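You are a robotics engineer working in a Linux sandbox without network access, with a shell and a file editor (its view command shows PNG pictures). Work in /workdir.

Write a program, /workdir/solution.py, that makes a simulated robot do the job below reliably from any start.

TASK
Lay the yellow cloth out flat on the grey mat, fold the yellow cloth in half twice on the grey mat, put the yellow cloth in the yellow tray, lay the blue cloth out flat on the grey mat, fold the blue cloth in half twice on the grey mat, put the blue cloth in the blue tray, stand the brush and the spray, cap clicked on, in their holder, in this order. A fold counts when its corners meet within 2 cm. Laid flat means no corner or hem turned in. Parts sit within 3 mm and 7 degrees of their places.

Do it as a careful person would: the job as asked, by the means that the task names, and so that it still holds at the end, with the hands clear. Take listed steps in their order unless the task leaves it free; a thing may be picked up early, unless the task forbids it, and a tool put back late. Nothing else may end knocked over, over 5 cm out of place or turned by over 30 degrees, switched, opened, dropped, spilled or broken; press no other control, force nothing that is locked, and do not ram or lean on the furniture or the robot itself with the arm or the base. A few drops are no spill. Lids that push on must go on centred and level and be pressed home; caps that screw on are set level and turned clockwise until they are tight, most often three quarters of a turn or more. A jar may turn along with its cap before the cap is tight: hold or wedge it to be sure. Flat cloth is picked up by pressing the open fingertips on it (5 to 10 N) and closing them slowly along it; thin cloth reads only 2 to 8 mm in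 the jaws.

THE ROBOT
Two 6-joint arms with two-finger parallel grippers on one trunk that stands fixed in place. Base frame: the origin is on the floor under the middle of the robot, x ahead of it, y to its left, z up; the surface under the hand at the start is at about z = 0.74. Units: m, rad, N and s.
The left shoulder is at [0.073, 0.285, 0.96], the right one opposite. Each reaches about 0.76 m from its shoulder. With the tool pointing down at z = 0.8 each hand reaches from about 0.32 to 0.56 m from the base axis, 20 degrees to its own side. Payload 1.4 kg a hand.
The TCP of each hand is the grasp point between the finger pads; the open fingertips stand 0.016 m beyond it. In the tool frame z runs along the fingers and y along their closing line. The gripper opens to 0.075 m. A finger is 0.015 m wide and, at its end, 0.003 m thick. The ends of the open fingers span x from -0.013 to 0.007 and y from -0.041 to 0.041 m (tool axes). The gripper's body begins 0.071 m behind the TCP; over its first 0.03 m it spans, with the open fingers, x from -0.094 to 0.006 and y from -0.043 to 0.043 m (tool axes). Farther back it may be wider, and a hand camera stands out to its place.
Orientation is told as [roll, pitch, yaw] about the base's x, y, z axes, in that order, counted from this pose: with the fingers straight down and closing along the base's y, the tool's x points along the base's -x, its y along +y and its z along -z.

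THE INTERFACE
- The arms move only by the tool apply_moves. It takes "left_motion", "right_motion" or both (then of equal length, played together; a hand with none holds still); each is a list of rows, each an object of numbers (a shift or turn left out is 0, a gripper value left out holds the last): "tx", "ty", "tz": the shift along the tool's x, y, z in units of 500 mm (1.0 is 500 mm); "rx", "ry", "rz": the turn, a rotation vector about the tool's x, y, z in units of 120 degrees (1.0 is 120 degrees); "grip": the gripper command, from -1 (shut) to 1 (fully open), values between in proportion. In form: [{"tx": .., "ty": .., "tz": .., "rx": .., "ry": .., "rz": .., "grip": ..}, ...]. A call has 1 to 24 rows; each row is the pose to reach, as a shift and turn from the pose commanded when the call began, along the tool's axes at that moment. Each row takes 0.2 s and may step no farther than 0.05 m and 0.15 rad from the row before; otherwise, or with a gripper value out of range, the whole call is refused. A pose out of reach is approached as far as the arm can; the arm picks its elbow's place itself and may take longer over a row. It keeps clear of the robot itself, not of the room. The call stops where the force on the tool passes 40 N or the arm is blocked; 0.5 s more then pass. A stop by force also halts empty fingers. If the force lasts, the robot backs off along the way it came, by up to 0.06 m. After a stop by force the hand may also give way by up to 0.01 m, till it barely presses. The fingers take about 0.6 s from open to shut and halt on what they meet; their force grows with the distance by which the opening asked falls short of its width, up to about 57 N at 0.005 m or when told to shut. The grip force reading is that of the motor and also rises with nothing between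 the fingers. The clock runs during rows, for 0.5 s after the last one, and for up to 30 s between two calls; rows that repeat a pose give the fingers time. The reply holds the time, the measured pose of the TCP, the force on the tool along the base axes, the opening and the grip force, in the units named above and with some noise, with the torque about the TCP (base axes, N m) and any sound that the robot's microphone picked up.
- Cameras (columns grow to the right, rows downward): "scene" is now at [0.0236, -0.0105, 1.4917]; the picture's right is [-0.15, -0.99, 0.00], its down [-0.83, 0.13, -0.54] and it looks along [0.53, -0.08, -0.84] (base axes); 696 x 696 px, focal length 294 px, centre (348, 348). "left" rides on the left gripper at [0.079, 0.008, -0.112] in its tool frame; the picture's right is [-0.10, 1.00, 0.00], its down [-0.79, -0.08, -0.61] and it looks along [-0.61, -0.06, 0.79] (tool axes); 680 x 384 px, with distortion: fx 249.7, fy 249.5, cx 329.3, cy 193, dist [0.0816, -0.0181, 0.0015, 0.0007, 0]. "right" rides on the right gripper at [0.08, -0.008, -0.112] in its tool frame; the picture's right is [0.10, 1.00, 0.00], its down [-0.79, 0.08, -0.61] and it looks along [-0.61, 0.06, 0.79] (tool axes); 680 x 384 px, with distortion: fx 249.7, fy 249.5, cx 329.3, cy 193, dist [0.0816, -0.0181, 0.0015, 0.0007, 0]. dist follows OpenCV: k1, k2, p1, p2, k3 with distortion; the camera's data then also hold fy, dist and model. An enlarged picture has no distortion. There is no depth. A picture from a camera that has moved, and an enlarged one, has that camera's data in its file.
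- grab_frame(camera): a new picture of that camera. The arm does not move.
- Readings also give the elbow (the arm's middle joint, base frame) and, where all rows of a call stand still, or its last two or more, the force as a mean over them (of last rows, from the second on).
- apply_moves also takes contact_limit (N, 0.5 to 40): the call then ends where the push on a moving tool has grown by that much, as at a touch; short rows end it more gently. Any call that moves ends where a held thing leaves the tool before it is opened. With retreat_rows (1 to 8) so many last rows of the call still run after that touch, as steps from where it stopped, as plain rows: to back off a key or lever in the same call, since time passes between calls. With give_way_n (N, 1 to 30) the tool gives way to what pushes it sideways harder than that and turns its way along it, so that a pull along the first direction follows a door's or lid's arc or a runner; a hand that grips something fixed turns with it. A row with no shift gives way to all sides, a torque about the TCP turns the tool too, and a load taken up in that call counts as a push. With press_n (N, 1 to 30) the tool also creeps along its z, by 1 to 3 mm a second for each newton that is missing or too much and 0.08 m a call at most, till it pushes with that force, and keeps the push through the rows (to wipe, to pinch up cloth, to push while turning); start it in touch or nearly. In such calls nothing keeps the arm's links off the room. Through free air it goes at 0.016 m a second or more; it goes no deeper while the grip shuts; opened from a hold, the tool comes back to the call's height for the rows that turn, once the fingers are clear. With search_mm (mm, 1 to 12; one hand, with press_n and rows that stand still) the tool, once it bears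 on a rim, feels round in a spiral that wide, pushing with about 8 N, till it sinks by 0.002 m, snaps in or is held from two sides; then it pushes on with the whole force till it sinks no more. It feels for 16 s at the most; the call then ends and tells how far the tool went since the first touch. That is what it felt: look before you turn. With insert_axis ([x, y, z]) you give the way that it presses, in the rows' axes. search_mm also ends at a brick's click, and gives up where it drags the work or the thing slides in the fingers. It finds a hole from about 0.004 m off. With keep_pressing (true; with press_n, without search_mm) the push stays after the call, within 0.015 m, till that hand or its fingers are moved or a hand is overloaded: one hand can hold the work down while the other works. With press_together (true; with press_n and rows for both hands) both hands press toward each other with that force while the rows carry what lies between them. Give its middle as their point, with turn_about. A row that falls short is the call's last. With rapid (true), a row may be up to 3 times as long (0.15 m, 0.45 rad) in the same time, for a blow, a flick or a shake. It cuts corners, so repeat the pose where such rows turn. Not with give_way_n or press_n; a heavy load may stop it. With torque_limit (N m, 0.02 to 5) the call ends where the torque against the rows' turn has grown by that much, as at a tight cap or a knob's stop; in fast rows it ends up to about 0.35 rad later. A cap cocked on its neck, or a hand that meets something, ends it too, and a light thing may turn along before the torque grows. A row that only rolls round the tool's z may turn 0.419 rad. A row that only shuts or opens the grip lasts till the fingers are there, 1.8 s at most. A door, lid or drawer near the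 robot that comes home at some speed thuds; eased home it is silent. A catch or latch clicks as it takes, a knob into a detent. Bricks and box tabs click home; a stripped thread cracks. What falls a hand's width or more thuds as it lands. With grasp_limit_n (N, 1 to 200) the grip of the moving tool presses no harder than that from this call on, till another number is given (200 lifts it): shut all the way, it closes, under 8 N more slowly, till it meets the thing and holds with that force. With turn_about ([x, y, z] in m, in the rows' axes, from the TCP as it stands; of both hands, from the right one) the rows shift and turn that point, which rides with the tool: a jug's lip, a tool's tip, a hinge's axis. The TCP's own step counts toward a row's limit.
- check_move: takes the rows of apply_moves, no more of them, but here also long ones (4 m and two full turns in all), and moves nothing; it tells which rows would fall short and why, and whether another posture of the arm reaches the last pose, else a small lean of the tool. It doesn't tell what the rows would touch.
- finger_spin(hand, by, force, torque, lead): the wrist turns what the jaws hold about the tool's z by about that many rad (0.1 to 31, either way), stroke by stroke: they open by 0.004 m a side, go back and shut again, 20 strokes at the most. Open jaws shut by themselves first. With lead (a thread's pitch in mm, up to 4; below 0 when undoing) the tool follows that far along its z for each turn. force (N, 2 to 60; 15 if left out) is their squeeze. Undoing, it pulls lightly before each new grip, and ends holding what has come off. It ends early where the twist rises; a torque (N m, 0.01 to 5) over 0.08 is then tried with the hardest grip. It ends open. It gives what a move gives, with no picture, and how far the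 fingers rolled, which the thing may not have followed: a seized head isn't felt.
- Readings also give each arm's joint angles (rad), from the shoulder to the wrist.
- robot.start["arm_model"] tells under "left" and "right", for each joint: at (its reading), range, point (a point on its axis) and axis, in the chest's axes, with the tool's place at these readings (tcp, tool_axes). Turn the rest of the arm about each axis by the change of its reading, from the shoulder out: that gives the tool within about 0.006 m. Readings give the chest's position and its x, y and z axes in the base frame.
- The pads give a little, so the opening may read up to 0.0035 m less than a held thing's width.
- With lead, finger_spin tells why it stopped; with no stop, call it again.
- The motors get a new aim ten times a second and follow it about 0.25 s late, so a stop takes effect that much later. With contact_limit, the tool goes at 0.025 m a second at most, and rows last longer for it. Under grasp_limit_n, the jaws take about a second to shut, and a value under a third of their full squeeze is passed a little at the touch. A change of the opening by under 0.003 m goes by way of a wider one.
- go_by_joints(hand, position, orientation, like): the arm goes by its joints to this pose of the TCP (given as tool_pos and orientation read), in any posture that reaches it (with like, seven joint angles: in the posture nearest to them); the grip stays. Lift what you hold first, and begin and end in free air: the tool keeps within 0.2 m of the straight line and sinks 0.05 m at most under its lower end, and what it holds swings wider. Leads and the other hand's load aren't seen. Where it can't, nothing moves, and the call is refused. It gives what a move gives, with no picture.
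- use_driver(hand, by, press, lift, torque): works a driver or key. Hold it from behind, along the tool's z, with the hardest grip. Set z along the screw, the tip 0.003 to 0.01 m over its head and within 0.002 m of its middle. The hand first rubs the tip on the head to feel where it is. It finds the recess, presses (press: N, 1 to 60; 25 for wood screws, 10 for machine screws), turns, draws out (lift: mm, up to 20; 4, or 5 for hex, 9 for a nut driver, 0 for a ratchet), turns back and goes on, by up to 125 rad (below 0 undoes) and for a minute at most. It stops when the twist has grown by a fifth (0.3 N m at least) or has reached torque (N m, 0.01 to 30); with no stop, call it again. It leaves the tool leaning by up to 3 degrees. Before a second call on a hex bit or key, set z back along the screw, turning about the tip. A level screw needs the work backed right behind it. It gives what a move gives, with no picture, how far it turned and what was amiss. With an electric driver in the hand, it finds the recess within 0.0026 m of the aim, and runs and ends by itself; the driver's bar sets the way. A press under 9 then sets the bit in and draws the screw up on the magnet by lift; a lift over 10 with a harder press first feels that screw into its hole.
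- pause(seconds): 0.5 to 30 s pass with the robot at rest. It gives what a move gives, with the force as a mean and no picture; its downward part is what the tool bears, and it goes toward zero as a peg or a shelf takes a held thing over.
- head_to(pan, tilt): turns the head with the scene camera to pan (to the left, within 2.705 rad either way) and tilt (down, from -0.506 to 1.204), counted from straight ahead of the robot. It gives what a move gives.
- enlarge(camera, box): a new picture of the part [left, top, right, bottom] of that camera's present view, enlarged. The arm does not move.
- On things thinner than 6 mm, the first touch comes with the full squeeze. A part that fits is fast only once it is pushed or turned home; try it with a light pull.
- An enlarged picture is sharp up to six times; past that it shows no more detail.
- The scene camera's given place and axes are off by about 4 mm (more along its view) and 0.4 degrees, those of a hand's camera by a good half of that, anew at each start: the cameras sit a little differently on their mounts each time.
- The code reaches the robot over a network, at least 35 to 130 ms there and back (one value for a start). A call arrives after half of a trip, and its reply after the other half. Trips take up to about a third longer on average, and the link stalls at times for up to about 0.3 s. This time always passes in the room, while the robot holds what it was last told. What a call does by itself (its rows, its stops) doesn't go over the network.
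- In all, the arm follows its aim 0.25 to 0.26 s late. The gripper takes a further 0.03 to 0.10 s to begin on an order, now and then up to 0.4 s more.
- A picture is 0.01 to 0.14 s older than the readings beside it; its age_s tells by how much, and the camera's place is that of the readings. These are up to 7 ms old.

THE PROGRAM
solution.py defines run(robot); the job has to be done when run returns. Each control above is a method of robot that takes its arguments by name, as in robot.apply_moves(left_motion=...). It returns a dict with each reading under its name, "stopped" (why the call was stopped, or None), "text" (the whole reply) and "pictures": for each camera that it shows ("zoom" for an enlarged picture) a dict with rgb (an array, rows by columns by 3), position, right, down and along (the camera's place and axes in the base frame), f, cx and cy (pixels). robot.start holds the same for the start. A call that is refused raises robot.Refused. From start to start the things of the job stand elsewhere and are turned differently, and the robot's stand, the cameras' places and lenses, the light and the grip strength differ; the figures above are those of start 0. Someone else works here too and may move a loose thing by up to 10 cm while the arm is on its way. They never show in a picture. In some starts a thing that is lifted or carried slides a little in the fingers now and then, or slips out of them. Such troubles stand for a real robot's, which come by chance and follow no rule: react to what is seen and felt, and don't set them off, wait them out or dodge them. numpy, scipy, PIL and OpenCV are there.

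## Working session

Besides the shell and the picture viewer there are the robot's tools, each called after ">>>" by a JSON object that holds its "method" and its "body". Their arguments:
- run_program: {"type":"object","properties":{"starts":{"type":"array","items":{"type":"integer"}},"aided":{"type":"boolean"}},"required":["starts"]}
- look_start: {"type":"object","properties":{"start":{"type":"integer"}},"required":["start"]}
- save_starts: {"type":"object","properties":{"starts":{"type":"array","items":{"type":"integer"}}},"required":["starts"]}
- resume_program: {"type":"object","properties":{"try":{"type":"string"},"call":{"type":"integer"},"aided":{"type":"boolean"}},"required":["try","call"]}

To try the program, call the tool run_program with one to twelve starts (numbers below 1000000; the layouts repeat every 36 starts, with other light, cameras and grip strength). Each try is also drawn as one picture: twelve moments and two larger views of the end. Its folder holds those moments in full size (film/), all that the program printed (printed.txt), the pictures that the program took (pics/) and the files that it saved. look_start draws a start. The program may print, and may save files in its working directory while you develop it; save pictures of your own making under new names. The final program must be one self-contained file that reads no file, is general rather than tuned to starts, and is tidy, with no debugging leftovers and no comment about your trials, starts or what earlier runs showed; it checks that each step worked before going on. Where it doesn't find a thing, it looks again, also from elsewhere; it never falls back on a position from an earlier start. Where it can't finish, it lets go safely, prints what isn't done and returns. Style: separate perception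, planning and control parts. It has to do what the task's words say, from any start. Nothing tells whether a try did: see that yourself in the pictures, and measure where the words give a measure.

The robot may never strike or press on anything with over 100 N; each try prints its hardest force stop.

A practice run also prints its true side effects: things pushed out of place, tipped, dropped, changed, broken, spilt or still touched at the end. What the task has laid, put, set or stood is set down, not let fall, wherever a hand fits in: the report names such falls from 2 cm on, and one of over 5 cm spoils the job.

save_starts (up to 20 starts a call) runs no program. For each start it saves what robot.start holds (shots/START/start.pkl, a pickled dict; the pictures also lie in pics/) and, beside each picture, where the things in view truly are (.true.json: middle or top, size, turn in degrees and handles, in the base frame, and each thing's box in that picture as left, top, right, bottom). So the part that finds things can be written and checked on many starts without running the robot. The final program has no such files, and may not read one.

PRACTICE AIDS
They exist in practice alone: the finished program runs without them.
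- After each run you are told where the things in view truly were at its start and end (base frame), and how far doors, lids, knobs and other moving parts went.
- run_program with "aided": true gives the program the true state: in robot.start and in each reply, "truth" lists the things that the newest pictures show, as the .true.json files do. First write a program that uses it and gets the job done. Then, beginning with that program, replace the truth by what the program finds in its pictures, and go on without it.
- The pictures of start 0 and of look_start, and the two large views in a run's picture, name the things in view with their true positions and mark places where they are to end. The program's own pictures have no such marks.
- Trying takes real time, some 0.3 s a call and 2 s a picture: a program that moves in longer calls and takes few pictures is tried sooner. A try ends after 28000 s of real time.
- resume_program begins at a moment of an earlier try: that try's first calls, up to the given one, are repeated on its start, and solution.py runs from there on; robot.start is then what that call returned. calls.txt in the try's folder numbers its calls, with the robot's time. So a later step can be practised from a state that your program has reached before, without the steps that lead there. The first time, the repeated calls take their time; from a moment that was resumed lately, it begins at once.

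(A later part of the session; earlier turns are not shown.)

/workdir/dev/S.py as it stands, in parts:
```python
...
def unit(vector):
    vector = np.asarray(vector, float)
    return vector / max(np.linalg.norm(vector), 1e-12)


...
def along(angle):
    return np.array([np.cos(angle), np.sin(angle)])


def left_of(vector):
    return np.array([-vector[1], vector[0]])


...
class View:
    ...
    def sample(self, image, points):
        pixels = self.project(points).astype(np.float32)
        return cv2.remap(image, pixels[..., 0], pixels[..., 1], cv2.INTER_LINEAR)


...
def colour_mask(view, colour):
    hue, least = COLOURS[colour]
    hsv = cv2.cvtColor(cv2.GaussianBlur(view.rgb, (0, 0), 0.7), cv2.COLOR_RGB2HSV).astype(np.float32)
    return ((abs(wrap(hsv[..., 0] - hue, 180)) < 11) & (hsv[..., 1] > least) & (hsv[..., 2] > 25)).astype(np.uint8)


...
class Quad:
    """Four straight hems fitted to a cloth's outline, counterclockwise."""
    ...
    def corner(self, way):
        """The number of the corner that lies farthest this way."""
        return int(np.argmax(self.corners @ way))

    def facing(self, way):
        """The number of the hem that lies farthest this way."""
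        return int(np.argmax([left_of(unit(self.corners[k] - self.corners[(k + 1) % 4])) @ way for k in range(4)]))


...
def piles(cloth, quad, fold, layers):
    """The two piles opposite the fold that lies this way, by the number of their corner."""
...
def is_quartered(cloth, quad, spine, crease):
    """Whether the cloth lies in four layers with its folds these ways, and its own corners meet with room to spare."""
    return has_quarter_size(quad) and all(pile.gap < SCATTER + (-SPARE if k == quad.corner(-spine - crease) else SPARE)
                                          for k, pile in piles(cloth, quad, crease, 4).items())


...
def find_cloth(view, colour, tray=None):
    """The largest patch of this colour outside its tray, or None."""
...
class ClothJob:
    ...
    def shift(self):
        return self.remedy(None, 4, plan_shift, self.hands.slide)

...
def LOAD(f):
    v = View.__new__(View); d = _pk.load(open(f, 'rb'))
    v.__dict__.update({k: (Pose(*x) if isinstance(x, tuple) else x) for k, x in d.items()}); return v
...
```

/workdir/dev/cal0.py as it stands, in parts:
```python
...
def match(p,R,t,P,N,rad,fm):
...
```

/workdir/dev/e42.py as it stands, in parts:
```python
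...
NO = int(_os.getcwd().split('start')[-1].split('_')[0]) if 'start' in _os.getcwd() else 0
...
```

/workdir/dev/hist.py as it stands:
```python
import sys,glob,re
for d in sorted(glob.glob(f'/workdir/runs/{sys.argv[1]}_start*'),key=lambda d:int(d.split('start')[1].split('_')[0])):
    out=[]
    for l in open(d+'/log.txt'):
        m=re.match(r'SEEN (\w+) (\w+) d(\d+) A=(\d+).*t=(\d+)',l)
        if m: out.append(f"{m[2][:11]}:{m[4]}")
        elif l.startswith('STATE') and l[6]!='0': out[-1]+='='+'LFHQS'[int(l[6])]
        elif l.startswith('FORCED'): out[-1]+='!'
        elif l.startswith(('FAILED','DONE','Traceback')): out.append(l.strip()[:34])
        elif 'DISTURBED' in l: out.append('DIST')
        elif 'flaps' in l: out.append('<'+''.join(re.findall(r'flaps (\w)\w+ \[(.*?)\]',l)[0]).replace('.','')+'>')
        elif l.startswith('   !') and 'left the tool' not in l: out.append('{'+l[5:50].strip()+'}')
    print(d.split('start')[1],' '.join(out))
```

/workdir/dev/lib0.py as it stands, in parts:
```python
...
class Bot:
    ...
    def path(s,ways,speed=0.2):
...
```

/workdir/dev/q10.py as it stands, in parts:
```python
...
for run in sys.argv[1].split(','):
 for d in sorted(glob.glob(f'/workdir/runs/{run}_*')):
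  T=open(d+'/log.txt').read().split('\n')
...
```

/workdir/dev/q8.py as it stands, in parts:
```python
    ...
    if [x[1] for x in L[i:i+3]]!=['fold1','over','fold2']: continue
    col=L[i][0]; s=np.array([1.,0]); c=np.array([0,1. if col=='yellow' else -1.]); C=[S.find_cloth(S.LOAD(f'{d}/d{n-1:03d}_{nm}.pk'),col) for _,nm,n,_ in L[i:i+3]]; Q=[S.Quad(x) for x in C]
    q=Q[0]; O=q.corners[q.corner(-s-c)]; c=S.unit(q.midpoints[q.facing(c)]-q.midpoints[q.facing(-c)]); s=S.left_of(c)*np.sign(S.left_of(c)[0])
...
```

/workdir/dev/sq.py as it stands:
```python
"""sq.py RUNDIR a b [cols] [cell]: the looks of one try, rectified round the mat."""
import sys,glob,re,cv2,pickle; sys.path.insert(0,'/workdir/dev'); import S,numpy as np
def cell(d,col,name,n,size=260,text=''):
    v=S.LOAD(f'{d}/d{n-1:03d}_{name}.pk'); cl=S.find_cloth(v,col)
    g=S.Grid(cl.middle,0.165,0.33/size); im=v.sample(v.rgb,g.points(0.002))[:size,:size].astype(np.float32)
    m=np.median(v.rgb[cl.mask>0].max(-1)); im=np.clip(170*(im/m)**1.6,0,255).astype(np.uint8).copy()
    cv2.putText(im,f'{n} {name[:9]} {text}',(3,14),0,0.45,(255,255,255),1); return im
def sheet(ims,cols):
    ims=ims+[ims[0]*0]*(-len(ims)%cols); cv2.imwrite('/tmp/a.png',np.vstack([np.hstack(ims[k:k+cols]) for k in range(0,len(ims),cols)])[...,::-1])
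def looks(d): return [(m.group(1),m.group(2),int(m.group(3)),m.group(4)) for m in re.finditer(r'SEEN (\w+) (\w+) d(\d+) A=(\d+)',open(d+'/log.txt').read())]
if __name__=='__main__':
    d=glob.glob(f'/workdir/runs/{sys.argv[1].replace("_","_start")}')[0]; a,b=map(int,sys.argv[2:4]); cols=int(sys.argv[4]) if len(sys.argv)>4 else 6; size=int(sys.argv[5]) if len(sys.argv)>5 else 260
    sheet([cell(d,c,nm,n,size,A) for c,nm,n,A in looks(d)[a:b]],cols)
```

```bash
cd /workdir; for d in runs/077_start*; do n=${d##*start}; cp $d/cal.pk cal/$n.pk; done; python3 dev/hist.py 077 | sed 's/corner_/c/g; s/stretch/st/g'; python3 dev/q10.py 077
```

```text
160 heap:291 {58 apply_moves stopped in row 3 (left hand):} drag:500 hang:629 cwipe:630=F fold1:334=H over:164 fold2:173 pile_wipe:178 pile_wipe:180 pile_wipe:180 skim:396 hang:407 skim:548 hang:171 skim:348 skim:473 st:477 shift:484 hang:525 st:530 st:536 hang:541 st:533 hang:536 FAILED time
162 heap:307 drag:566 hang:591 st:609 cwipe:608=F fold1:325=H over:162 fold2:164 pile_wipe:168 pile_wipe:168 pile_wipe:168 {172 apply_moves right hand out of reach, appr} skim:219 skim:308 skim:262 skim:448 hang:546 st:611 hang:601 st:629=F fold1:326=H over:163 fold2:165 fold2:165=Q stowed:156=S DONE yellow [#418 t=570.6 real=734 heap:180 drag:204 skim:586 st:594 st:618 cwipe:615 turn:550 cwipe:552 hang:606 FAILED time
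163 heap:179 drag:228 skim:592 hang:563 st:582 st:588 hang:619 cwipe:621 hang:618=F fold1:337=H over:203 fold2:207 fold2:207 skim:528 st:544 st:599 st:600 hang:574 st:621=F fold1:331=H over:158 fold2:164 pile_wipe:165 pile_wipe:165=Q stowed:158=S DONE blue [#408 t=605.0 real=659] heap:298 drag:529 hang:633 cwipe:631=F fold1:337=H over:184 fold2:185 pile_wipe:186 pile_wipe:187 pile_wipe:187 FAILED time
164 heap:326 drag:585 hang:582 st:638 shift:645=F fold1:338=H over:165 fold2:164 fold2:164=Q stowed:154=S DONE yellow [#163 t=211.2 real=228 heap:180 drag:230 skim:520 st:512 hang:628=F fold1:336=H over:169 fold2:170 fold2:170=Q stowed:145=S DONE blue [#296 t=397.1 real=474]
165 heap:184 drag:434 hang:454 hang:628 cwipe:624 hang:640=F fold1:329 skim:546 st:557 hang:542 st:547 hang:572 st:634 hang:600 st:642=F fold1:345 skim:645=F fold1:343=H over:170 fold2:171 pile_wipe:172 pile_wipe:172=Q stowed:152=S DONE blue [#414 t=578.4 real=708] heap:283 drag:523 st:619 shift:622 st:620 cwipe:619 turn:561 cwipe:559 hang:639=F fold1:334 FAILED time
166 heap:287 drag:484 hang:633 cwipe:631 turn:561 cwipe:558 hang:613 st:614 hang:593 st:624=F fold1:329=H over:156 fold2:160 fold2:160=Q stowed:160=S DONE yellow [#238 t=325.5 real=357 heap:193 {273 apply_moves stopped in row 10 (right hand} {276 apply_moves stopped in row 3 (right hand)} {279 apply_moves stopped in row 3 (right hand)} {281 apply_moves stopped in row 22 (left hand)} drag:334 DIST drag:214 skim:261 DIST skim:262 DIST skim:261 drag:259 skim:531 st:527 DIST st:527 hang:619=F fold1:336=H over:175 fold2:188 pile_wipe:190 pile_wipe:191 pile_wipe:191 DIST pile_wipe:191 skim:258 FAILED time
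167 heap:185 drag:317 skim:456 hang:635 cwipe:631=F fold1:330=H over:170 fold2:175 pile_wipe:176 pile_wipe:178 pile_wipe:178 skim:390 hang:630 cwipe:614 st:628 cwipe:626 hang:608 st:625 cwipe:607 cwipe:606 turn:512 cwipe:505 hang:503 st:532 st:531 hang:473 st:482 hang:611 st:616 cpull:603 st:600 cwipe:595 turn:496 FAILED time
171 heap:213 drag:446 hang:471 hang:421 skim:412 skim:264 skim:164 drag:171 drag:150 skim:263 skim:518 st:537 st:539 hang:547 {321 apply_moves stopped in row 9 (right hand)} st:611=F fold1:322=H over:166 fold2:166 fold2:166=Q {386 apply_moves stopped in row 4 (right hand)} stowed:162=S DONE blue [#396 t=559.3 real=722] heap:286 drag:625 hang:640 turn:550 cpull:539 cwipe:543 hang:586 {504 apply_moves stopped in row 10 (right hand} st:631 cwipe:631 FAILED time
175 heap:163 drag:404 hang:606 st:608=F fold1:337=H over:164 fold2:165 fold2:165=Q stowed:144 drag:211 skim:431 hang:642=F fold1:339=H over:166 fold2:167 fold2:167=Q stowed:153=S DONE blue [#286 t=424.7 real=530] heap:331 drag:543 st:600 shift:630 cwipe:627 cwipe:626 turn:480 cwipe:478 hang:603 st:628 shift:629 cwipe:626 cwipe:628 turn:469 hang:626 cwipe:624 turn:516 FAILED time
184 heap:305 drag:490 hang:605 st:607 hang:619 st:631=F fold1:334=H over:162 fold2:167 pile_wipe:168 pile_wipe:169 pile_wipe:169 skim:563 skim:568 hang:610 st:607 cwipe:604 turn:482 cwipe:479 cwipe:467 st:506 st:514 hang:622 hang:613 st:627=F fold1:334=H over:164 fold2:165 fold2:165 fold2:162 skim:401 FAILED time
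185 heap:181 drag:225 skim:586 st:610 hang:596 hang:573 hang:619 hang:642=F fold1:335 skim:636 st:643 hang:647=F fold1:337=H over:166 fold2:167 fold2:167=Q stowed:92 drag:206 skim:508 st:594 st:613=F fold1:327=H over:167 fold2:173 pile_wipe:175 pile_wipe:176 pile_wipe:176 skim:277 skim:550 FAILED time
194 heap:270 drag:592 st:624 cwipe:627 shift:639=F fold1:339=H over:165 fold2:164 pile_wipe:164 pile_wipe:164 pile_wipe:164=Q stowed:156=S DONE yellow [#182 t=252.7 real=253 heap:149 drag:256 skim:596 st:614=F fold1:339=H over:170 fold2:172 pile_wipe:172 pile_wipe:172=Q stowed:166=S DONE blue [#310 t=439.3 real=497]
0.1 l 163 0.408, -0.036 [[-1.4, 1.4]] w=2.5 [(45, 29, 26), (47, 16, 14)] STATE 3
0.1 l 165 0.428, 0.013 [[-0.2, 0.0]] w=5.6 [(41, 18, 18), (43, 16, 16)] STATE 3
0.1 l 171 0.416, 0.017 [[-1.6, 0.9]] w=4.6 [(37, 16, 7)] STATE 3
0.1 l 175 0.433, 0.019 [[-0.5, 1.2]] w=5.0 [(15, 11, 10)] STATE 3
0.1 l 175 0.435, 0.021 [[-1.3, 0.9]] w=3.2 [(32, 8, 4)] STATE 3
0.2 l 163 0.412, -0.035 [[-1.5, 0.1]] w=7.2 [(25, 126, -94)] STATE 0
0.2 l 164 0.418, -0.04 [[-2.6, 1.3]] w=5.2 [(39, 14, 13)] STATE 3
0.2 l 185 0.363, -0.082 [[-0.8, 0.1]] w=4.1 [(50, 27, -7), (52, 25, -8), (54, 24, -6)] STATE 0
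0.2 l 185 0.366, -0.089 [[-0.8, -0.2]] w=4.6 [(31, 11, 11)] STATE 3
0.2 r 194 0.41, 0.054 [[-1.9, -1.5]] w=5.4 [(17, 23, 18), (19, 18, 16), (21, 17, 15)] STATE 3
0.3 r 184 0.425, 0.052 [[-1.9, -2.1]] w=5.5 [(57, 17, 17)] STATE 0
0.3 r 184 0.434, 0.062 [[-2.3, -0.6]] w=5.3 [(19, 37, 14), (21, 37, 11), (23, 38, -26)] STATE 0
0.4 l 166 0.418, -0.083 [[-2.5, 1.9]] w=4.2 [(69, 20, -4), (71, 23, -2), (73, 29, 2)] STATE 0
0.5 r 166 0.414, 0.105 [[-1.6, -1.9]] w=2.9 [(27, 14, 0)] STATE 3
0.6 l 160 0.373, 0.252 [[-8.5, 0.7]] w=3.5 [(15, 27, -2), (17, 20, 7), (19, 23, 6)] STATE 0
0.6 l 162 0.416, 0.193 [[-1.9, 0.8]] w=2.5 [(17, 11, 5), (19, 3, 2), (21, 14, 4)] STATE 0
0.6 l 167 0.447, -0.098 [[-3.5, 1.3]] w=2.1 [(17, 44, 43), (19, 24, 8), (21, 25, 11)] STATE 0
0.6 l 194 0.413, -0.135 [[-3.1, 2.4]] w=6.0 [(41, 19, 18), (43, 14, 14)] STATE 3
0.6 r 164 0.387, 0.151 [[-1.8, -0.5]] w=2.7 [(17, 13, 13)] STATE 3
0.7 l 162 0.415, 0.197 [[-5.7, 1.5]] w=4.2 [(45, 11, -1)] STATE 3
0.7 l 163 0.381, 0.202 [[-4.9, 1.3]] w=3.0 [(67, 21, -14), (69, 27, -21), (71, 27, -21)] STATE 0
```

```bash
cd /workdir; cat > dev/q11.py <<'EOF'
"""q11.py RUNS which a b: fold1 / over / fold2 / last wipe in one fixed frame; which = NO, OK or ALL."""
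import sys; sys.path.insert(0,'/workdir/dev')
from sq import *
ims=[]
for run in sys.argv[1].split(','):
 for d in sorted(glob.glob(f'/workdir/runs/{run}_*')):
  L=looks(d)
  for i in range(len(L)-3):
    if [x[1] for x in L[i:i+3]]!=['fold1','over','fold2']: continue
    j=i+2
    while j+1<len(L) and L[j+1][1] in ('fold2','pile_wipe'): j+=1
    col=L[i][0]; s=np.array([1.,0]); c=np.array([0,1. if col=='yellow' else -1.]); C=[S.find_cloth(S.LOAD(f'{d}/d{n-1:03d}_{nm}.pk'),col) for _,nm,n,_ in L[i:i+3]+[L[j]]]; Q=[S.Quad(x) for x in C]
    q=Q[0]; O=q.corners[q.corner(-s-c)]; c=S.unit(q.midpoints[q.facing(c)]-q.midpoints[q.facing(-c)]); s=S.left_of(c)*np.sign(S.left_of(c)[0])
    ok="OK" if S.is_quartered(C[3],Q[3],s,c) else "NO"
    if sys.argv[2] not in (ok,'ALL'): continue
    row=[]
    for j,cl in enumerate(C):
        w=350 if j==0 else 200; P=O+(np.arange(200)[::-1]*0.0008-0.014)[:,None,None]*s+(np.arange(w)[::-1]*0.0008-(0.012 if j==0 else 0.04))[None,:,None]*c
        im=cl.view.sample(cl.view.rgb,np.dstack([P,np.full(P.shape[:2],S.TABLE+0.002)])); im=np.clip(170*(im/np.median(cl.view.rgb[cl.mask>0].max(-1)))**1.5,0,255).astype(np.uint8)
        cv2.drawMarker(im,(w-(15 if j==0 else 50),199-17),(255,255,255),0,14,1); row.append(im)
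    P=S.piles(C[3],Q[3],c,4); print(d[-3:],L[i][2],ok,{k==Q[3].corner(-s-c):round(p.gap*1e3) for k,p in P.items()},(Q[3].lengths*1e3).round(),(Q[3].corner_gaps*1e3).round(),round(Q[3].hem_gaps.max()*1e3))
    im=np.hstack(row); cv2.putText(im,f'{d[-3:]} {L[i][2]} {ok}',(3,14),0,0.5,(255,255,255),1); ims.append(im)
a,b=map(int,sys.argv[3:5]); sheet(ims[a:b],2)
EOF
python3 dev/q11.py 077 NO 0 12
```

```text
160 11 NO {np.True_: 23, np.False_: 5} [145. 130. 132. 134.] [7. 8. 3. 3.] 5
162 13 NO {np.True_: 14, np.False_: 25} [139. 132. 126. 126.] [ 6. 14.  0.  3.] 12
163 21 NO {np.False_: 53, np.True_: 125} [157. 126. 126. 196.] [32.  2.  1.  0.] 19
163 63 NO {np.True_: 28, np.False_: 34} [125. 145. 133. 145.] [4. 0. 1. 6.] 5
166 65 NO {np.False_: 30, np.True_: 30} [144. 137. 141. 137.] [15.  5.  7.  5.] 15
167 13 NO {np.False_: 25, np.True_: 25} [143. 129. 130. 133.] [ 4.  3.  2. 16.] 12
184 15 NO {np.True_: 36, np.False_: 18} [142. 120. 131. 132.] [19.  1.  2.  1.] 15
185 46 NO {np.False_: 6, np.True_: 24} [131. 122. 135. 147.] [ 5.  1.  2. 14.] 11
```

View /tmp/a.png

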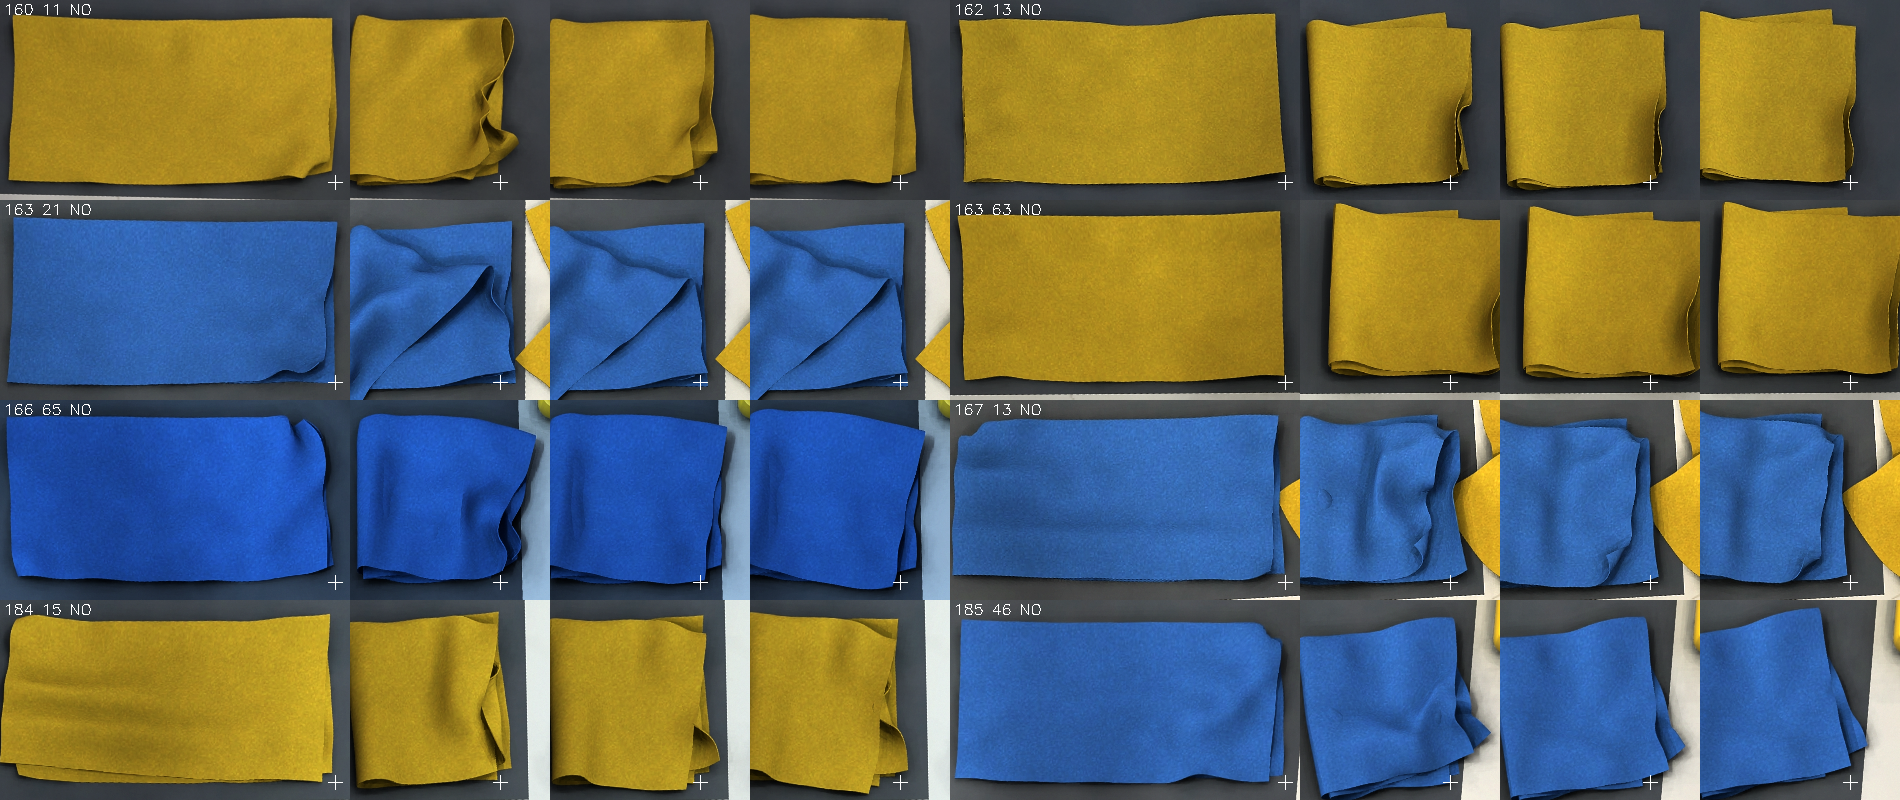

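```bash
cd /workdir; cat > dev/q12.py <<'EOF'
"""q12.py RUNS: fold-2 geometry numbers."""
import sys; sys.path.insert(0,'/workdir/dev')
from sq import *
R=[]
for run in sys.argv[1].split(','):
 for d in sorted(glob.glob(f'/workdir/runs/{run}_*')):
  T=open(d+'/log.txt').read().split('\n')
  for i,l in enumerate(T):
    m=re.match(r" fold2 (\S+) \{'(\w)\w+': \(\[(.*?)\], (\S+)\)",l)
    if not m: continue
    def cloth(l):
        s=re.match(r'SEEN (\w+) (\w+) d(\d+)',l); cl=S.find_cloth(S.LOAD(f'{d}/d{int(s[3])-1:03d}_{s[2]}.pk'),s[1]); return cl,S.Quad(cl)
    def tip(l): return np.array([float(x) for x in re.search(r'\[(.*?)\]',l)[1].split()])
    j=next(k for k in range(i,len(T)) if re.match(r'SEEN \w+ fold2',T[k])); seg=T[i:j]
    c0,q0=cloth(T[i-2]); c1,q1=cloth(T[j]); on=S.along(np.radians(float(m[1]))); sp=S.left_of(on)*np.sign(S.left_of(on)[0])
    e0,e1=q0.midpoints[q0.facing(-on)],q0.midpoints[q0.facing(on)]
    cl=[x for x in seg if x.startswith(' closed')][-1]; ca=[x for x in seg if x.startswith(' carried')]
    h=(tip(cl)-e0)@on; endgap=(e1-tip(ca[0]))@on; lat=(tip(ca[0])-tip(cl))@sp; crease=(q1.midpoints[q1.facing(-on)]-e0)@on
    P=S.piles(c1,q1,-on,4); k=q1.corner(on-sp)
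    if k not in P: continue
    o=[x for x in P if x!=k][0]; f=lambda p:[p.shift@on*1e3,-p.shift@sp*1e3]
    z=[float(re.search(r'z=(\S+)',x)[1]) for x in ca]; tilt=abs(float(re.search(r'tilt=(\S+)',ca[0])[1]))
    R.append((run,m[2]+('y' if on[1]<0 else 'b'),d[-3:],float(m[4]),np.round([h*1e3,endgap*1e3,lat*1e3,crease*1e3,*f(P[k]),*f(P[o]),P[k].gap*1e3,z[0],z[2],tilt,10*float(re.search(r'w=(\S+)',ca[0])[1])]).astype(int)))
print('held endgap lat crease | short across (open) short across (spine) gap z0 z2 tilt w')
for r in sorted(R,key=lambda r:r[:4]): print(*r[:4],' '.join(f'{v:4d}' for v in r[4]))
EOF
python3 dev/q12.py 074,077
```

```text
held endgap lat crease | short across (open) short across (spine) gap z0 z2 tilt w
074 lb 133 0.4   29   25   -2  150   21    6   16   -3   22   13   16   39   21
074 lb 133 0.4   29   26   -4  130   14    1    3   -3   14   12   17   39   28
074 lb 135 0.1   30   23   -8  147    5    0    1    0    5   16   19   39   31
074 lb 135 0.2   25   24  -10  137   30  -19    4   -4   46   16   20   39   18
074 lb 138 0.4   29   24   -1  143   13    6   11   -4   14   12   16   39   39
074 lb 139 0.1   35   25   -3  144   13    0    7   -7   14   12   18   39   21
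074 lb 148 0.7   35   23   -7  131   32   -6    5   -6   34   10   14   32   38
074 lb 154 0.1   31   25    0  139   -1    7    5   -3   10   14   16   39   25
074 lb 154 0.1   30   23   -6  152   16   12    4   -1   20   13   17   39   26
074 lb 159 0.1   33   24   -2  128   14   -1    7   -1   21   13   17   39   23
074 lb 159 0.1   30   22    0  132   22    6   16   -2   23   14   17   38   18
074 lb 159 0.1   32   23   -5  138   11  -10    9    0   27   10   13   39   51
074 ly 135 0.6   39   23    5  135   16   -1    1   -5   31   15   17   32   20
074 ly 139 0.3   36   26    3  136   11    1    2   -4   11   17   16   39   23
074 ly 142 0.7   37   24   -1  138   16    8    1   -4   18   15   18   32   25
074 ly 146 0.5   39   24    1  159   38  -10  -19   -6   40   16   14   39   20
074 ly 146 0.6   41   24    1  130  -35   50   24  -42   60   12   12   39   15
074 ly 154 0.5   38   25   -5  144   13    4    4   -3   14   15   14   39   23
074 ry 138 0.4   30   26   -4  125   -3   -2   -1   -5    5   14   16   39   40
074 ry 148 0.3   28   24   -1  130   -1   -4   -3   -3   21   16   16   39   21
074 ry 148 0.3   32   20   -8  138    9   -6    1   -4   12   14   17   39   29
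074 ry 158 0.3   31   25   -4  130   -8   11    4   -5   34   13   17   39   30
074 ry 158 0.3   30   23   -2  144   15    3    7   -3   15   14   17   39   28
077 lb 163 0.1   31   18   -3  141   26   13   11   -4   29   14   22   39   22
077 lb 163 0.2   30   19   -3  102  -94   65   29  -44  126   13   21   39   72
077 lb 164 0.2   32   18    3  139   13   -1    3   -9   14   14   22   39   26
077 lb 165 0.1   33   18   -5  147   18    1    3  -11   18   14   21   39   24
077 lb 166 0.4   32   18   -2  137   -4   -5  -28   -2   20   14   23   39   18
077 lb 167 0.6   27   18   -4  130   43   -6    5   -5   44   13   19   39   17
077 lb 171 0.1   32   18   -3  146    7   -2    5  -13   16   16   22   39   28
077 lb 175 0.1   35   18    0  140   10    3    4   -2   11   15   22   39   42
077 lb 175 0.1   32   18   -1  146    4    0    3    1    8   15   22   39   27
077 lb 185 0.2   29   19   -5  142   11    1   13   -7   11   13   22   39   40
077 lb 185 0.2   33   18   -6  140   -6  -11    3   -2   27   13   22   39   28
077 lb 194 0.6   31   18    1  139   18    7   -8   -2   19   15   21   39   25
077 ly 160 0.6   41   18    6  133   -1   -7    2   -4   27   13   20   39   22
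077 ly 162 0.6   39   13   -5  141    5   -5  -14   -9   11   13   23   24   25
077 ly 162 0.7   37   17   -1  142   -1   -2    1   -4   11   10   20   25   37
077 ly 163 0.7   37   19   -1  157  -14   -2  -32   -4   21   15   21   32   30
077 ry 164 0.6   29   18   -3  144   13   -2    3   -4   13   12   20   39   24
077 ry 166 0.5   29   18   -5  138    0    8    3   -4   14   11   20   39   24
077 ry 184 0.3   23   16   -4  145   14  -12    0  -17   37   14   21   39   19
077 ry 184 0.3   33   20    2  142   17    3    3   -3   17   19   22   40   26
077 ry 194 0.2   31   18   -5  134   18   15    5   -3   23   13   22   39   23
```

```bash
cd /workdir; grep -n -A32 "SEEN blue heap" runs/077_start166/log.txt | cut -c1-230; python3 dev/sq.py 077_166 33 62 6 300
```

```text
104:SEEN blue heap d035 A=193 len [193, 131, 143, 143] cgap [13, 19, 15, 11] hgap 15 tips [0.0, 0.0, 0.2, 0.7] over 213 [#241 t=325.5 real=361]
105-STATE 0
106- drag  left [ 0.357 -0.238] [0.514 0.129 0.752] 3
107- landed 7.0 l [ 0.356 -0.241] z=3.1 tilt=-0.4 w=42.3 g=0 F=[ 0. -0.  8.] t=335.8 #247 miss [[-1.4, -2.4]]
108- closed l [ 0.354 -0.245] z=3.7 tilt=-0.8 w=6.4 g=24 F=[ 2. -1.  8.] t=338.4 #248
109- squeezed l [ 0.354 -0.245] z=3.6 tilt=-0.8 w=6.4 g=23 F=[ 0. -2.  6.] t=339.3 #249
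110- carried l [0.515 0.129] z=13.1 tilt=1.7 w=3.2 g=50 F=[-0. -1.  1.] t=343.7 #250
111- SNAGGED left
112- carried l [0.439 0.154] z=14.5 tilt=-0.2 w=25.0 g=0 F=[-8.  2.  1.] t=355.6 #256
113- landed 14.0 r [0.436 0.011] z=0.6 tilt=-0.1 w=19.9 g=1 F=[-4. -4. 22.] t=361.2 #259 miss [[-0.6, -1.2]]
114- carried l [0.442 0.172] z=164.5 tilt=-1.9 w=25.3 g=1 F=[-2. -3. -5.] t=363.6 #260
115- SNAGGED left
116- carried l [0.434 0.152] z=14.0 tilt=-0.1 w=25.1 g=0 F=[-4.  1.  2.] t=375.6 #265
117- landed 14.0 r [0.434 0.01 ] z=1.0 tilt=0.1 w=19.5 g=0 F=[ 1. -1. 16.] t=382.7 #270 miss [[-2.7, -1.6]]
118- carried l [0.433 0.163] z=147.8 tilt=-0.9 w=25.3 g=2 F=[ -2.  -6. -10.] t=385.1 #271
119-   ! 273 apply_moves stopped in row 10 (right hand): the force on the tool passed its limit at 46 N (the readings are from after the stop); the commanded pose is now the measured one []
120-   ! 276 apply_moves stopped in row 3 (right hand): the force on the tool passed its limit at 46 N (the readings are from after the stop); the commanded pose is now the measured one []
121-   ! 279 apply_moves stopped in row 3 (right hand): the force on the tool passed its limit at 44 N (the readings are from after the stop); the commanded pose is now the measured one []
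122- SNAGGED left
123-   ! 281 apply_moves stopped in row 22 (left hand): the arm was blocked; the commanded pose is now the measured one []
124- carried l [0.46  0.028] z=165.0 tilt=-37.4 w=24.8 g=2 F=[-4. -1.  3.] t=402.5 #281
125- APPROACH off [array([ 2., 15., 33.])]
126- carried l [0.437 0.195] z=163.6 tilt=5.2 w=24.7 g=1 F=[-0. -1.  0.] t=407.0 #283
127- SNAGGED left
128- carried l [0.44 0.19] z=7.8 tilt=6.0 w=24.4 g=0 F=[-3.  1.  2.] t=418.8 #288
129- landed 14.0 r [0.436 0.009] z=1.2 tilt=-0.3 w=20.2 g=0 F=[ 1.  0. 18.] t=426.9 #294 miss [[-1.0, -3.1]]
130- carried l [0.432 0.183] z=146.3 tilt=5.3 w=25.0 g=2 F=[-1. -4. -8.] t=429.3 #295
131-SEEN blue drag d037 A=334 len [344, 162, 344, 162] cgap [29, 69, 79, 38] hgap 60 tips [0.0, 0.0, 0.0, 0.0] over 407 [#300 t=434.5 real=516]
132-STATE 0
133- drag unhook right [ 0.445 -0.362] [0.424 0.089 0.76 ] 7
134- DISTURBED
135- SNAGGED right
136- carried r [ 0.437 -0.131] z=16.4 tilt=0.0 w=32.0 g=0 F=[-7. -3.  2.] t=447.8 #307
```

View /tmp/a.png

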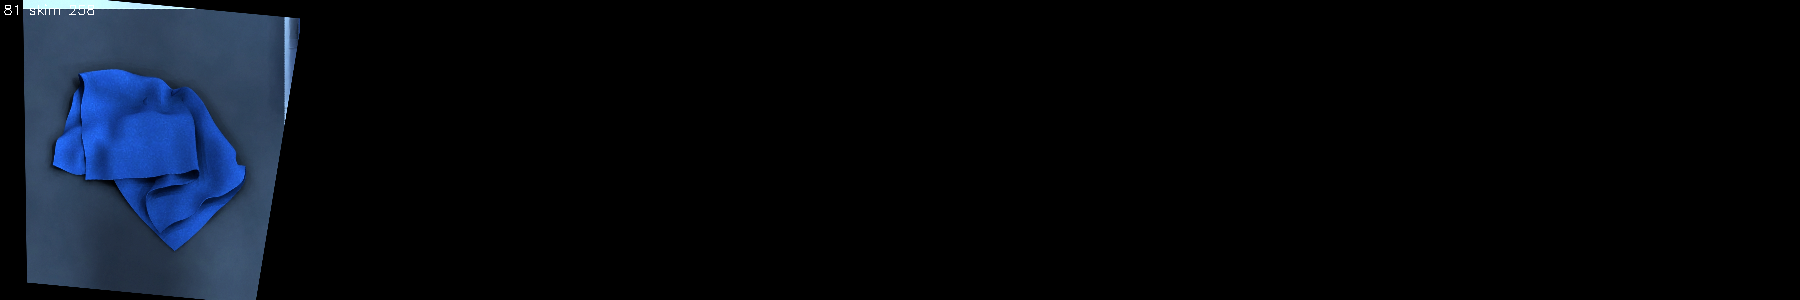

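```bash
cd /workdir; sed -n 137,175p runs/077_start166/log.txt | grep -v "carried\|landed\|closed\|squeezed\|pressed\|spread\| gap" | cut -c1-200; ls runs/077_start166/pics | sed -n 1,400p | grep -v json | tr '\n' ' ' | cut -c1-100; grep -n "grab_frame\|enlarge" runs/077_start166/calls.txt | awk -F: '{print $2}' | cut -c1-60 | awk '{n++; if ($1+0>=250 && $1+0<=330) print n, $0}'
```

```text
SEEN blue drag d041 A=214 len [156, 196, 156, 196] cgap [63, 41, 19, 31] hgap 53 tips [0.0, 0.0, 0.1, 0.0] over -49 [#319 t=462.6 real=551]
STATE 0
 skim [[0.388, 0.021], [0.437, -0.075]] 0.12 -1.0 1.0 8
SEEN blue skim d043 A=261 len [211, 177, 203, 101] cgap [12, 45, 9, 8] hgap 26 tips [0.0, 0.0, 0.3, 0.7] over -42 [#341 t=495.5 real=602]
STATE 0
 skim [[0.482, 0.024], [0.358, 0.1]] 0.157 1.0 1.0 8
 DISTURBED
SEEN blue skim d047 A=262 len [209, 169, 203, 105] cgap [13, 39, 8, 9] hgap 24 tips [0.0, 0.0, 0.3, 0.6] over -41 [#349 t=505.1 real=610]
STATE 0
 skim [[0.482, 0.023], [0.358, 0.099]] 0.157 1.0 1.0 8
 DISTURBED
SEEN blue skim d051 A=261 len [210, 171, 203, 103] cgap [13, 40, 8, 9] hgap 24 tips [0.0, 0.0, 0.3, 0.7] over -42 [#357 t=514.9 real=619]
STATE 0
 drag  right [ 0.395 -0.038] [ 0.314 -0.111  0.752] 3
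SEEN blue drag d053 A=259 len [214, 145, 225, 107] cgap [17, 18, 6, 7] hgap 16 tips [0.0, 0.0, 0.3, 0.9] over 6 [#370 t=532.7 real=639]
STATE 0
 skim [[0.404, -0.1], [0.32, 0.043]] 0.178 1.0 1.0 8
000_left.png 000_right.png 000_scene.png 003_scene.png 004_zoom.png 005_zoom.png 007_left.png 010_le
90 254 348.9 s grab_frame
91 263 368.8 s grab_frame
92 280 396.9 s grab_frame
93 286 411.8 s grab_frame
94 298 434.6 s grab_frame
95 299 434.7 s enlarge
96 300 434.8 s enlarge
97 302 437.6 s enlarge
98 305 441.1 s grab_frame
99 317 462.7 s grab_frame
100 318 462.8 s enlarge
101 319 463.0 s enlarge
102 321 467.5 s enlarge
```

```bash
cd /workdir; D=runs/077_start166; ls $D/pics | grep -v json | awk -F_ '$1+0>=250 && $1+0<=360' | tr '\n' ' '; ls $D | grep "before\|moved"; sed -n 1,12p dev/mo.py
```

```text
252_right.png 253_zoom.png 254_zoom.png 255_zoom.png 256_zoom.png 257_zoom.png 259_zoom.png 269_left.png 270_zoom.png 271_zoom.png 272_zoom.png 273_zoom.png 274_zoom.png 277_zoom.png 288_left.png 298_left.png 317_left.png 324_left.png 337_left.png 338_zoom.png 339_zoom.png 341_zoom.png 345_right.png 357_right.png 358_zoom.png 359_zoom.png d038_before.pk
d039_moved.pk
d044_before.pk
d045_moved.pk
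d048_before.pk
d049_moved.pk
d058_before.pk
d059_moved.pk
d076_before.pk
d077_moved.pk
"""mo.py cols width files... -> /tmp/a.png (rows as high as their highest picture)"""
import sys
from PIL import Image,ImageDraw
cols,w=int(sys.argv[1]),int(sys.argv[2]); ims=[]
for f in sys.argv[3:]:
    i=Image.open(f).convert('RGB'); i=i.resize((w,int(i.size[1]*w/i.size[0])),Image.LANCZOS); p=f.split('/'); ImageDraw.Draw(i).text((2,1),p[-2].replace('start','')+' '+p[-1][1:-4],fill=(255,80,255)); ims.append(i)
rows=[ims[k:k+cols] for k in range(0,len(ims),cols)]; H=[max(i.size[1] for i in r) for r in rows]
W=Image.new('RGB',(w*min(cols,len(ims)),sum(H)))
for r,row in enumerate(rows):
    for c,i in enumerate(row): W.paste(i,(c*w,sum(H[:r])))
W.save('/tmp/a.png')
```

```bash
cd /workdir; D=runs/077_start166; python3 - <<'EOF'
import sys; sys.path.insert(0,'/workdir/dev')
import S,cv2,numpy as np
D='/workdir/runs/077_start166'
for a,b in ((44,45),(58,59)):
    A,B=S.LOAD(f'{D}/d{a:03d}_before.pk'),S.LOAD(f'{D}/d{b:03d}_moved.pk')
    new=S.colour_mask(B,'blue')>cv2.dilate(S.colour_mask(A,'blue'),np.ones((7,7),np.uint8)); im=B.rgb.copy(); im[new]=(255,0,0)
    cv2.imwrite(f'/tmp/x/m{a}.png' if False else f'/tmp/m{a}.png',im[...,::-1])
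    hsv=cv2.cvtColor(B.rgb,cv2.COLOR_RGB2HSV); print(np.percentile(hsv[new],[10,50,90],axis=0), np.percentile(hsv[S.colour_mask(A,'blue')>0],[1,10,50,90],axis=0))
EOF
python3 dev/mo.py 3 600 $D/pics/288_left.png $D/pics/298_left.png $D/pics/324_left.png $D/pics/338_zoom.png /tmp/m44.png /tmp/m58.png
```

```text
[[105.  93.  23.]
 [108. 104.  30.]
 [110. 136.  45.]] [[102.  54.  15.]
 [104.  59.  29.]
 [107. 100.  92.]
 [108. 185. 147.]]
[[105.  94.  23.]
 [108. 111.  30.]
 [109. 153.  42.]] [[104.  58.  36.]
 [107.  76.  53.]
 [108. 178. 119.]
 [108. 183. 185.]]
```

View /tmp/a.png

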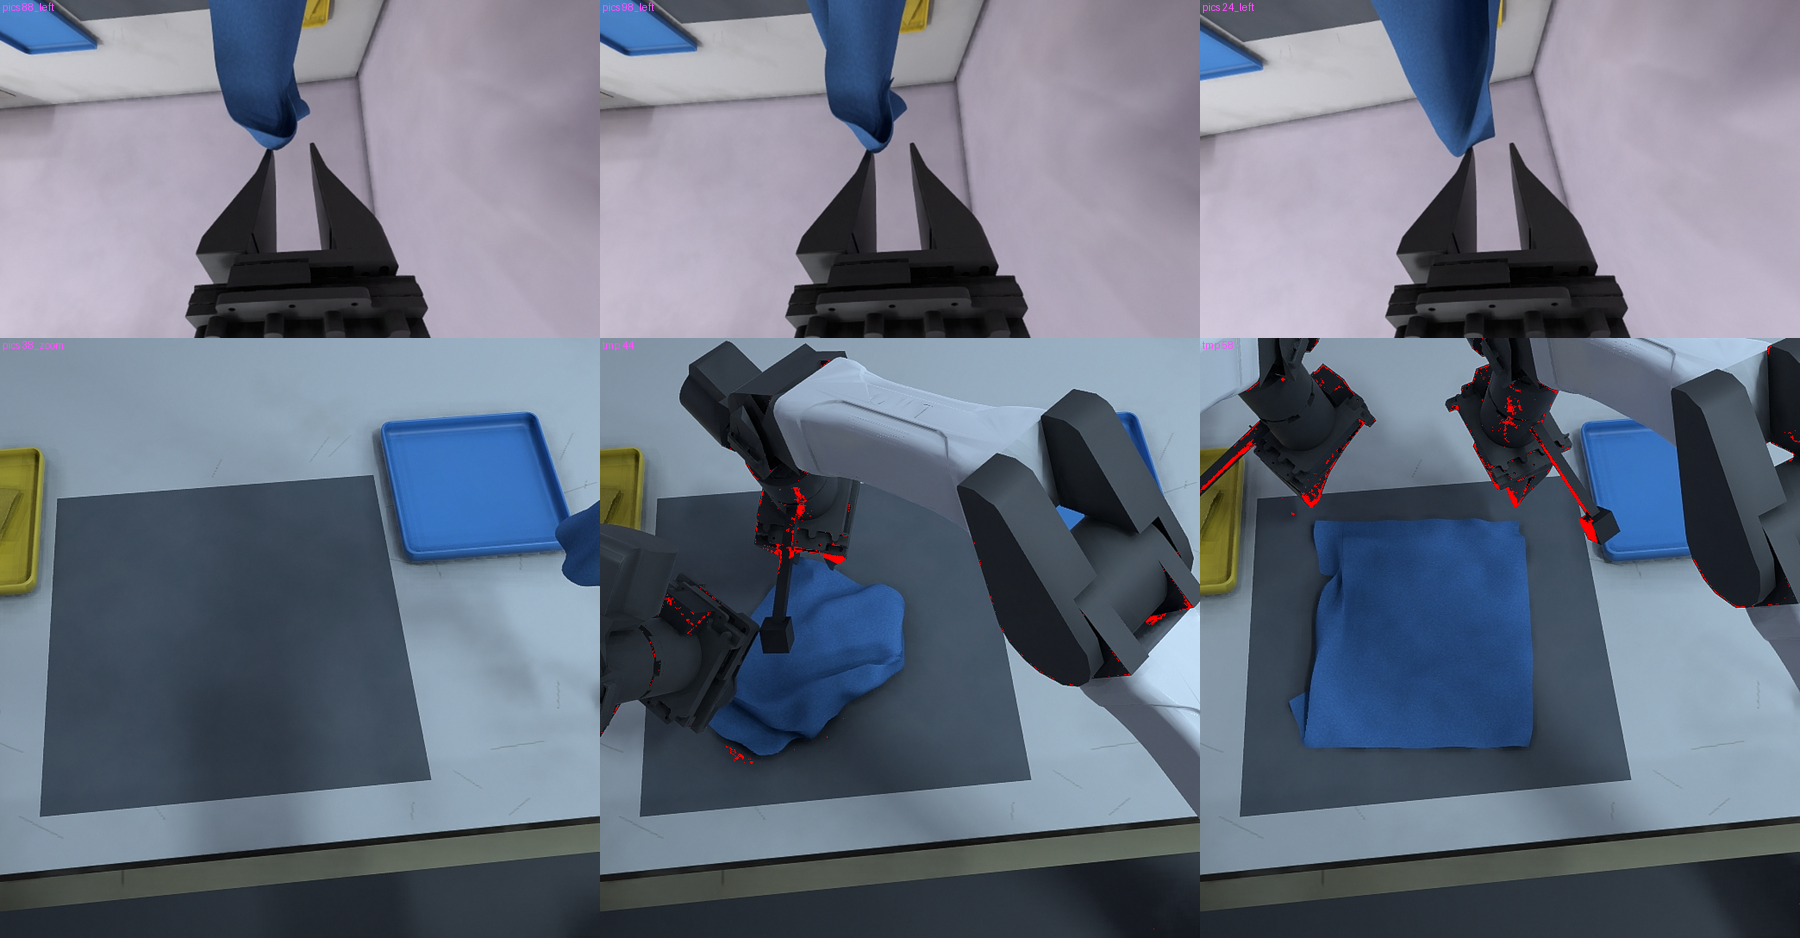

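```bash
cd /workdir; grep -c SNAGGED runs/0[5-7]*/log.txt | grep -v ":0"; grep -c DISTURBED runs/0[6-7]*/log.txt | grep -v ":0"; python3 - <<'EOF'
import sys; sys.path.insert(0,'/workdir/dev')
from sq import *
seen={}; tot=0
for d in sorted(glob.glob('/workdir/runs/0[4-7]*_start*')):
    try: L=looks(d)
    except Exception: continue
    tot+=len(L)*(d.split('/')[-1][:3]>='050')
    no=d.split('start')[1].split('_')[0]
    for col,nm,n,l in L:
        if (no,col) in seen or nm not in('hang','fold1'): continue
        try: v=S.LOAD(f'{d}/d{n-1:03d}_{nm}.pk')
        except Exception: continue
        m=S.colour_mask(v,col); hsv=cv2.cvtColor(cv2.GaussianBlur(v.rgb,(0,0),0.7),cv2.COLOR_RGB2HSV)
        ring=(cv2.dilate(m,np.ones((21,21),np.uint8))>cv2.dilate(m,np.ones((9,9),np.uint8)))&(hsv[...,2]<130); ins=cv2.erode(m,np.ones((15,15),np.uint8))>0
        seen[no,col]=(np.median(hsv[ring],0),np.percentile(hsv[ring][:,1],99),np.median(hsv[ins],0),np.percentile(hsv[ins][:,1],1))
print('looks',tot)
for col in('blue','yellow'):
    R=sorted([(np.r_[a,b,c,e].astype(int).tolist(),k[0]) for k,(a,b,c,e) in seen.items() if k[1]==col],key=lambda r:r[0][5]); print(col,len(R))
    for r in R[:4]+R[-5:]: print(r)
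EOF
cat src/60_setup.py
```

```text
runs/066_start99/log.txt:4
runs/067_start99/log.txt:1
runs/071_start130/log.txt:1
runs/077_start160/log.txt:3
runs/077_start166/log.txt:5
runs/061_start99/log.txt:59
runs/071_start123/log.txt:1
runs/074_start149/log.txt:3
runs/077_start166/log.txt:5
looks 2144
blue 59
([19, 20, 82, 46, 105, 127, 146, 122], '117')
([10, 18, 67, 47, 107, 133, 111, 127], '49')
([10, 9, 79, 38, 106, 133, 142, 128], '139')
([15, 9, 81, 17, 106, 135, 135, 129], '97')
([105, 46, 68, 67, 107, 162, 120, 156], '157')
([108, 53, 86, 60, 108, 163, 146, 158], '67')
([106, 54, 85, 61, 107, 164, 146, 159], '127')
([106, 57, 65, 65, 108, 168, 108, 163], '130')
([106, 82, 84, 91, 108, 177, 138, 172], '166')
yellow 59
([106, 80, 86, 86, 29, 146, 121, 140], '166')
([109, 49, 100, 60, 25, 158, 171, 153], '44')
([103, 41, 104, 49, 26, 162, 176, 157], '112')
([109, 36, 98, 42, 24, 163, 187, 158], '12')
([105, 4, 61, 10, 23, 183, 132, 177], '171')
([40, 10, 72, 24, 23, 184, 144, 179], '5')
([8, 11, 76, 21, 22, 184, 159, 179], '18')
([17, 22, 94, 31, 22, 185, 194, 180], '117')
([9, 32, 84, 65, 21, 189, 168, 185], '76')

def sighting_poses(arm, mat):
    """Hand poses of varied posture from which the camera sees most of the mat."""
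    wishes = [(-0.16, 0.08, 0.20, 0.1, 0.15), (-0.08, 0.07, 0.15, 1.3, 0.15), (-0.05, 0.10, 0.13, 0.7, 0.45),
              (-0.14, -0.04, 0.16, 0.0, 0.35), (-0.02, 0.00, 0.13, 1.0, 0.10), (-0.12, 0.02, 0.21, 0.6, 0.20),
              (-0.10, 0.13, 0.14, 0.9, 0.05)]
    poses = []
    for x, y, height, yaw, lean in wishes:
        point = at(mat.place([x, y * arm.side]), height)
        point[0] = max(point[0], 0.26)
        options = (Pose(point, tool_axes(-arm.side * yaw, lean + more)) for more in np.arange(0, 0.5, 0.05))
        poses += list(itertools.islice((pose for pose in options if arm.margin(pose) > 0.15), 1))
    return poses


def set_up(motion, cameras):
    """Clear the view, find the mat and calibrate the scene camera and both arms against it."""
    motion.move({hand: [parking_pose(hand)] for hand in HANDS}, openings=dict.fromkeys(HANDS, FULL_OPENING))
    for pan, tilt in ((-0.1, 1.0), (0.1, 0.9), (-0.3, 0.9)):
        motion.call("head_to", pan=pan, tilt=tilt)
        mat = find_mat(cameras.whole("scene"))
        view = mat and cameras.scene(mat.middle, MAT_HALF + 0.04)
        fit = mat and fit_camera_to_mat(view, mat, (25, 12, 5, 3))
        if fit:
            break
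    else:
        raise Failed("the mat was not found")
    cameras.head = pan, tilt
    shift = (view.told.p - fit[0].p) * [1, 1, 0]
    mat.middle = mat.middle + shift[:2]
    cameras.correction = Pose(fit[0].p + shift - view.told.p, fit[0].R @ view.told.R.T)
    cameras.wide["scene"].pose = fit[0].moved(shift)
    for hand in HANDS:
        arm, sightings = motion.arms[hand], []
        fingertips = fingertip_gaps(cameras.enlarged(hand, [250, 120, 420, 216]), motion.reading(hand),
                                    motion.width(hand))
        for pose in sighting_poses(arm, mat):
            motion.travel({hand: [pose]})
            view = cameras.whole(hand)
            fit = fit_camera_to_mat(view, mat, (32, 15, 6, 3), gripper_shadow(view))
            if fit:
                sightings.append(Sighting(motion.reading(hand), view.told, *fit))
                arm.errors = fit_arm_errors(arm, sightings, fingertips)
        DBG(hand, len(sightings), 'sightings, last err', fit and np.degrees(rot_vector(fit[0].R @ view.pose.R.T)).round(2), fit and ((fit[0].p - view.pose.p) * 1e3).round(1), bool(fingertips))
        if len(sightings) < 3:
            raise Failed(f"the {hand} camera does not see the mat")
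        motion.travel({hand: [parking_pose(hand)]})
    return mat
```

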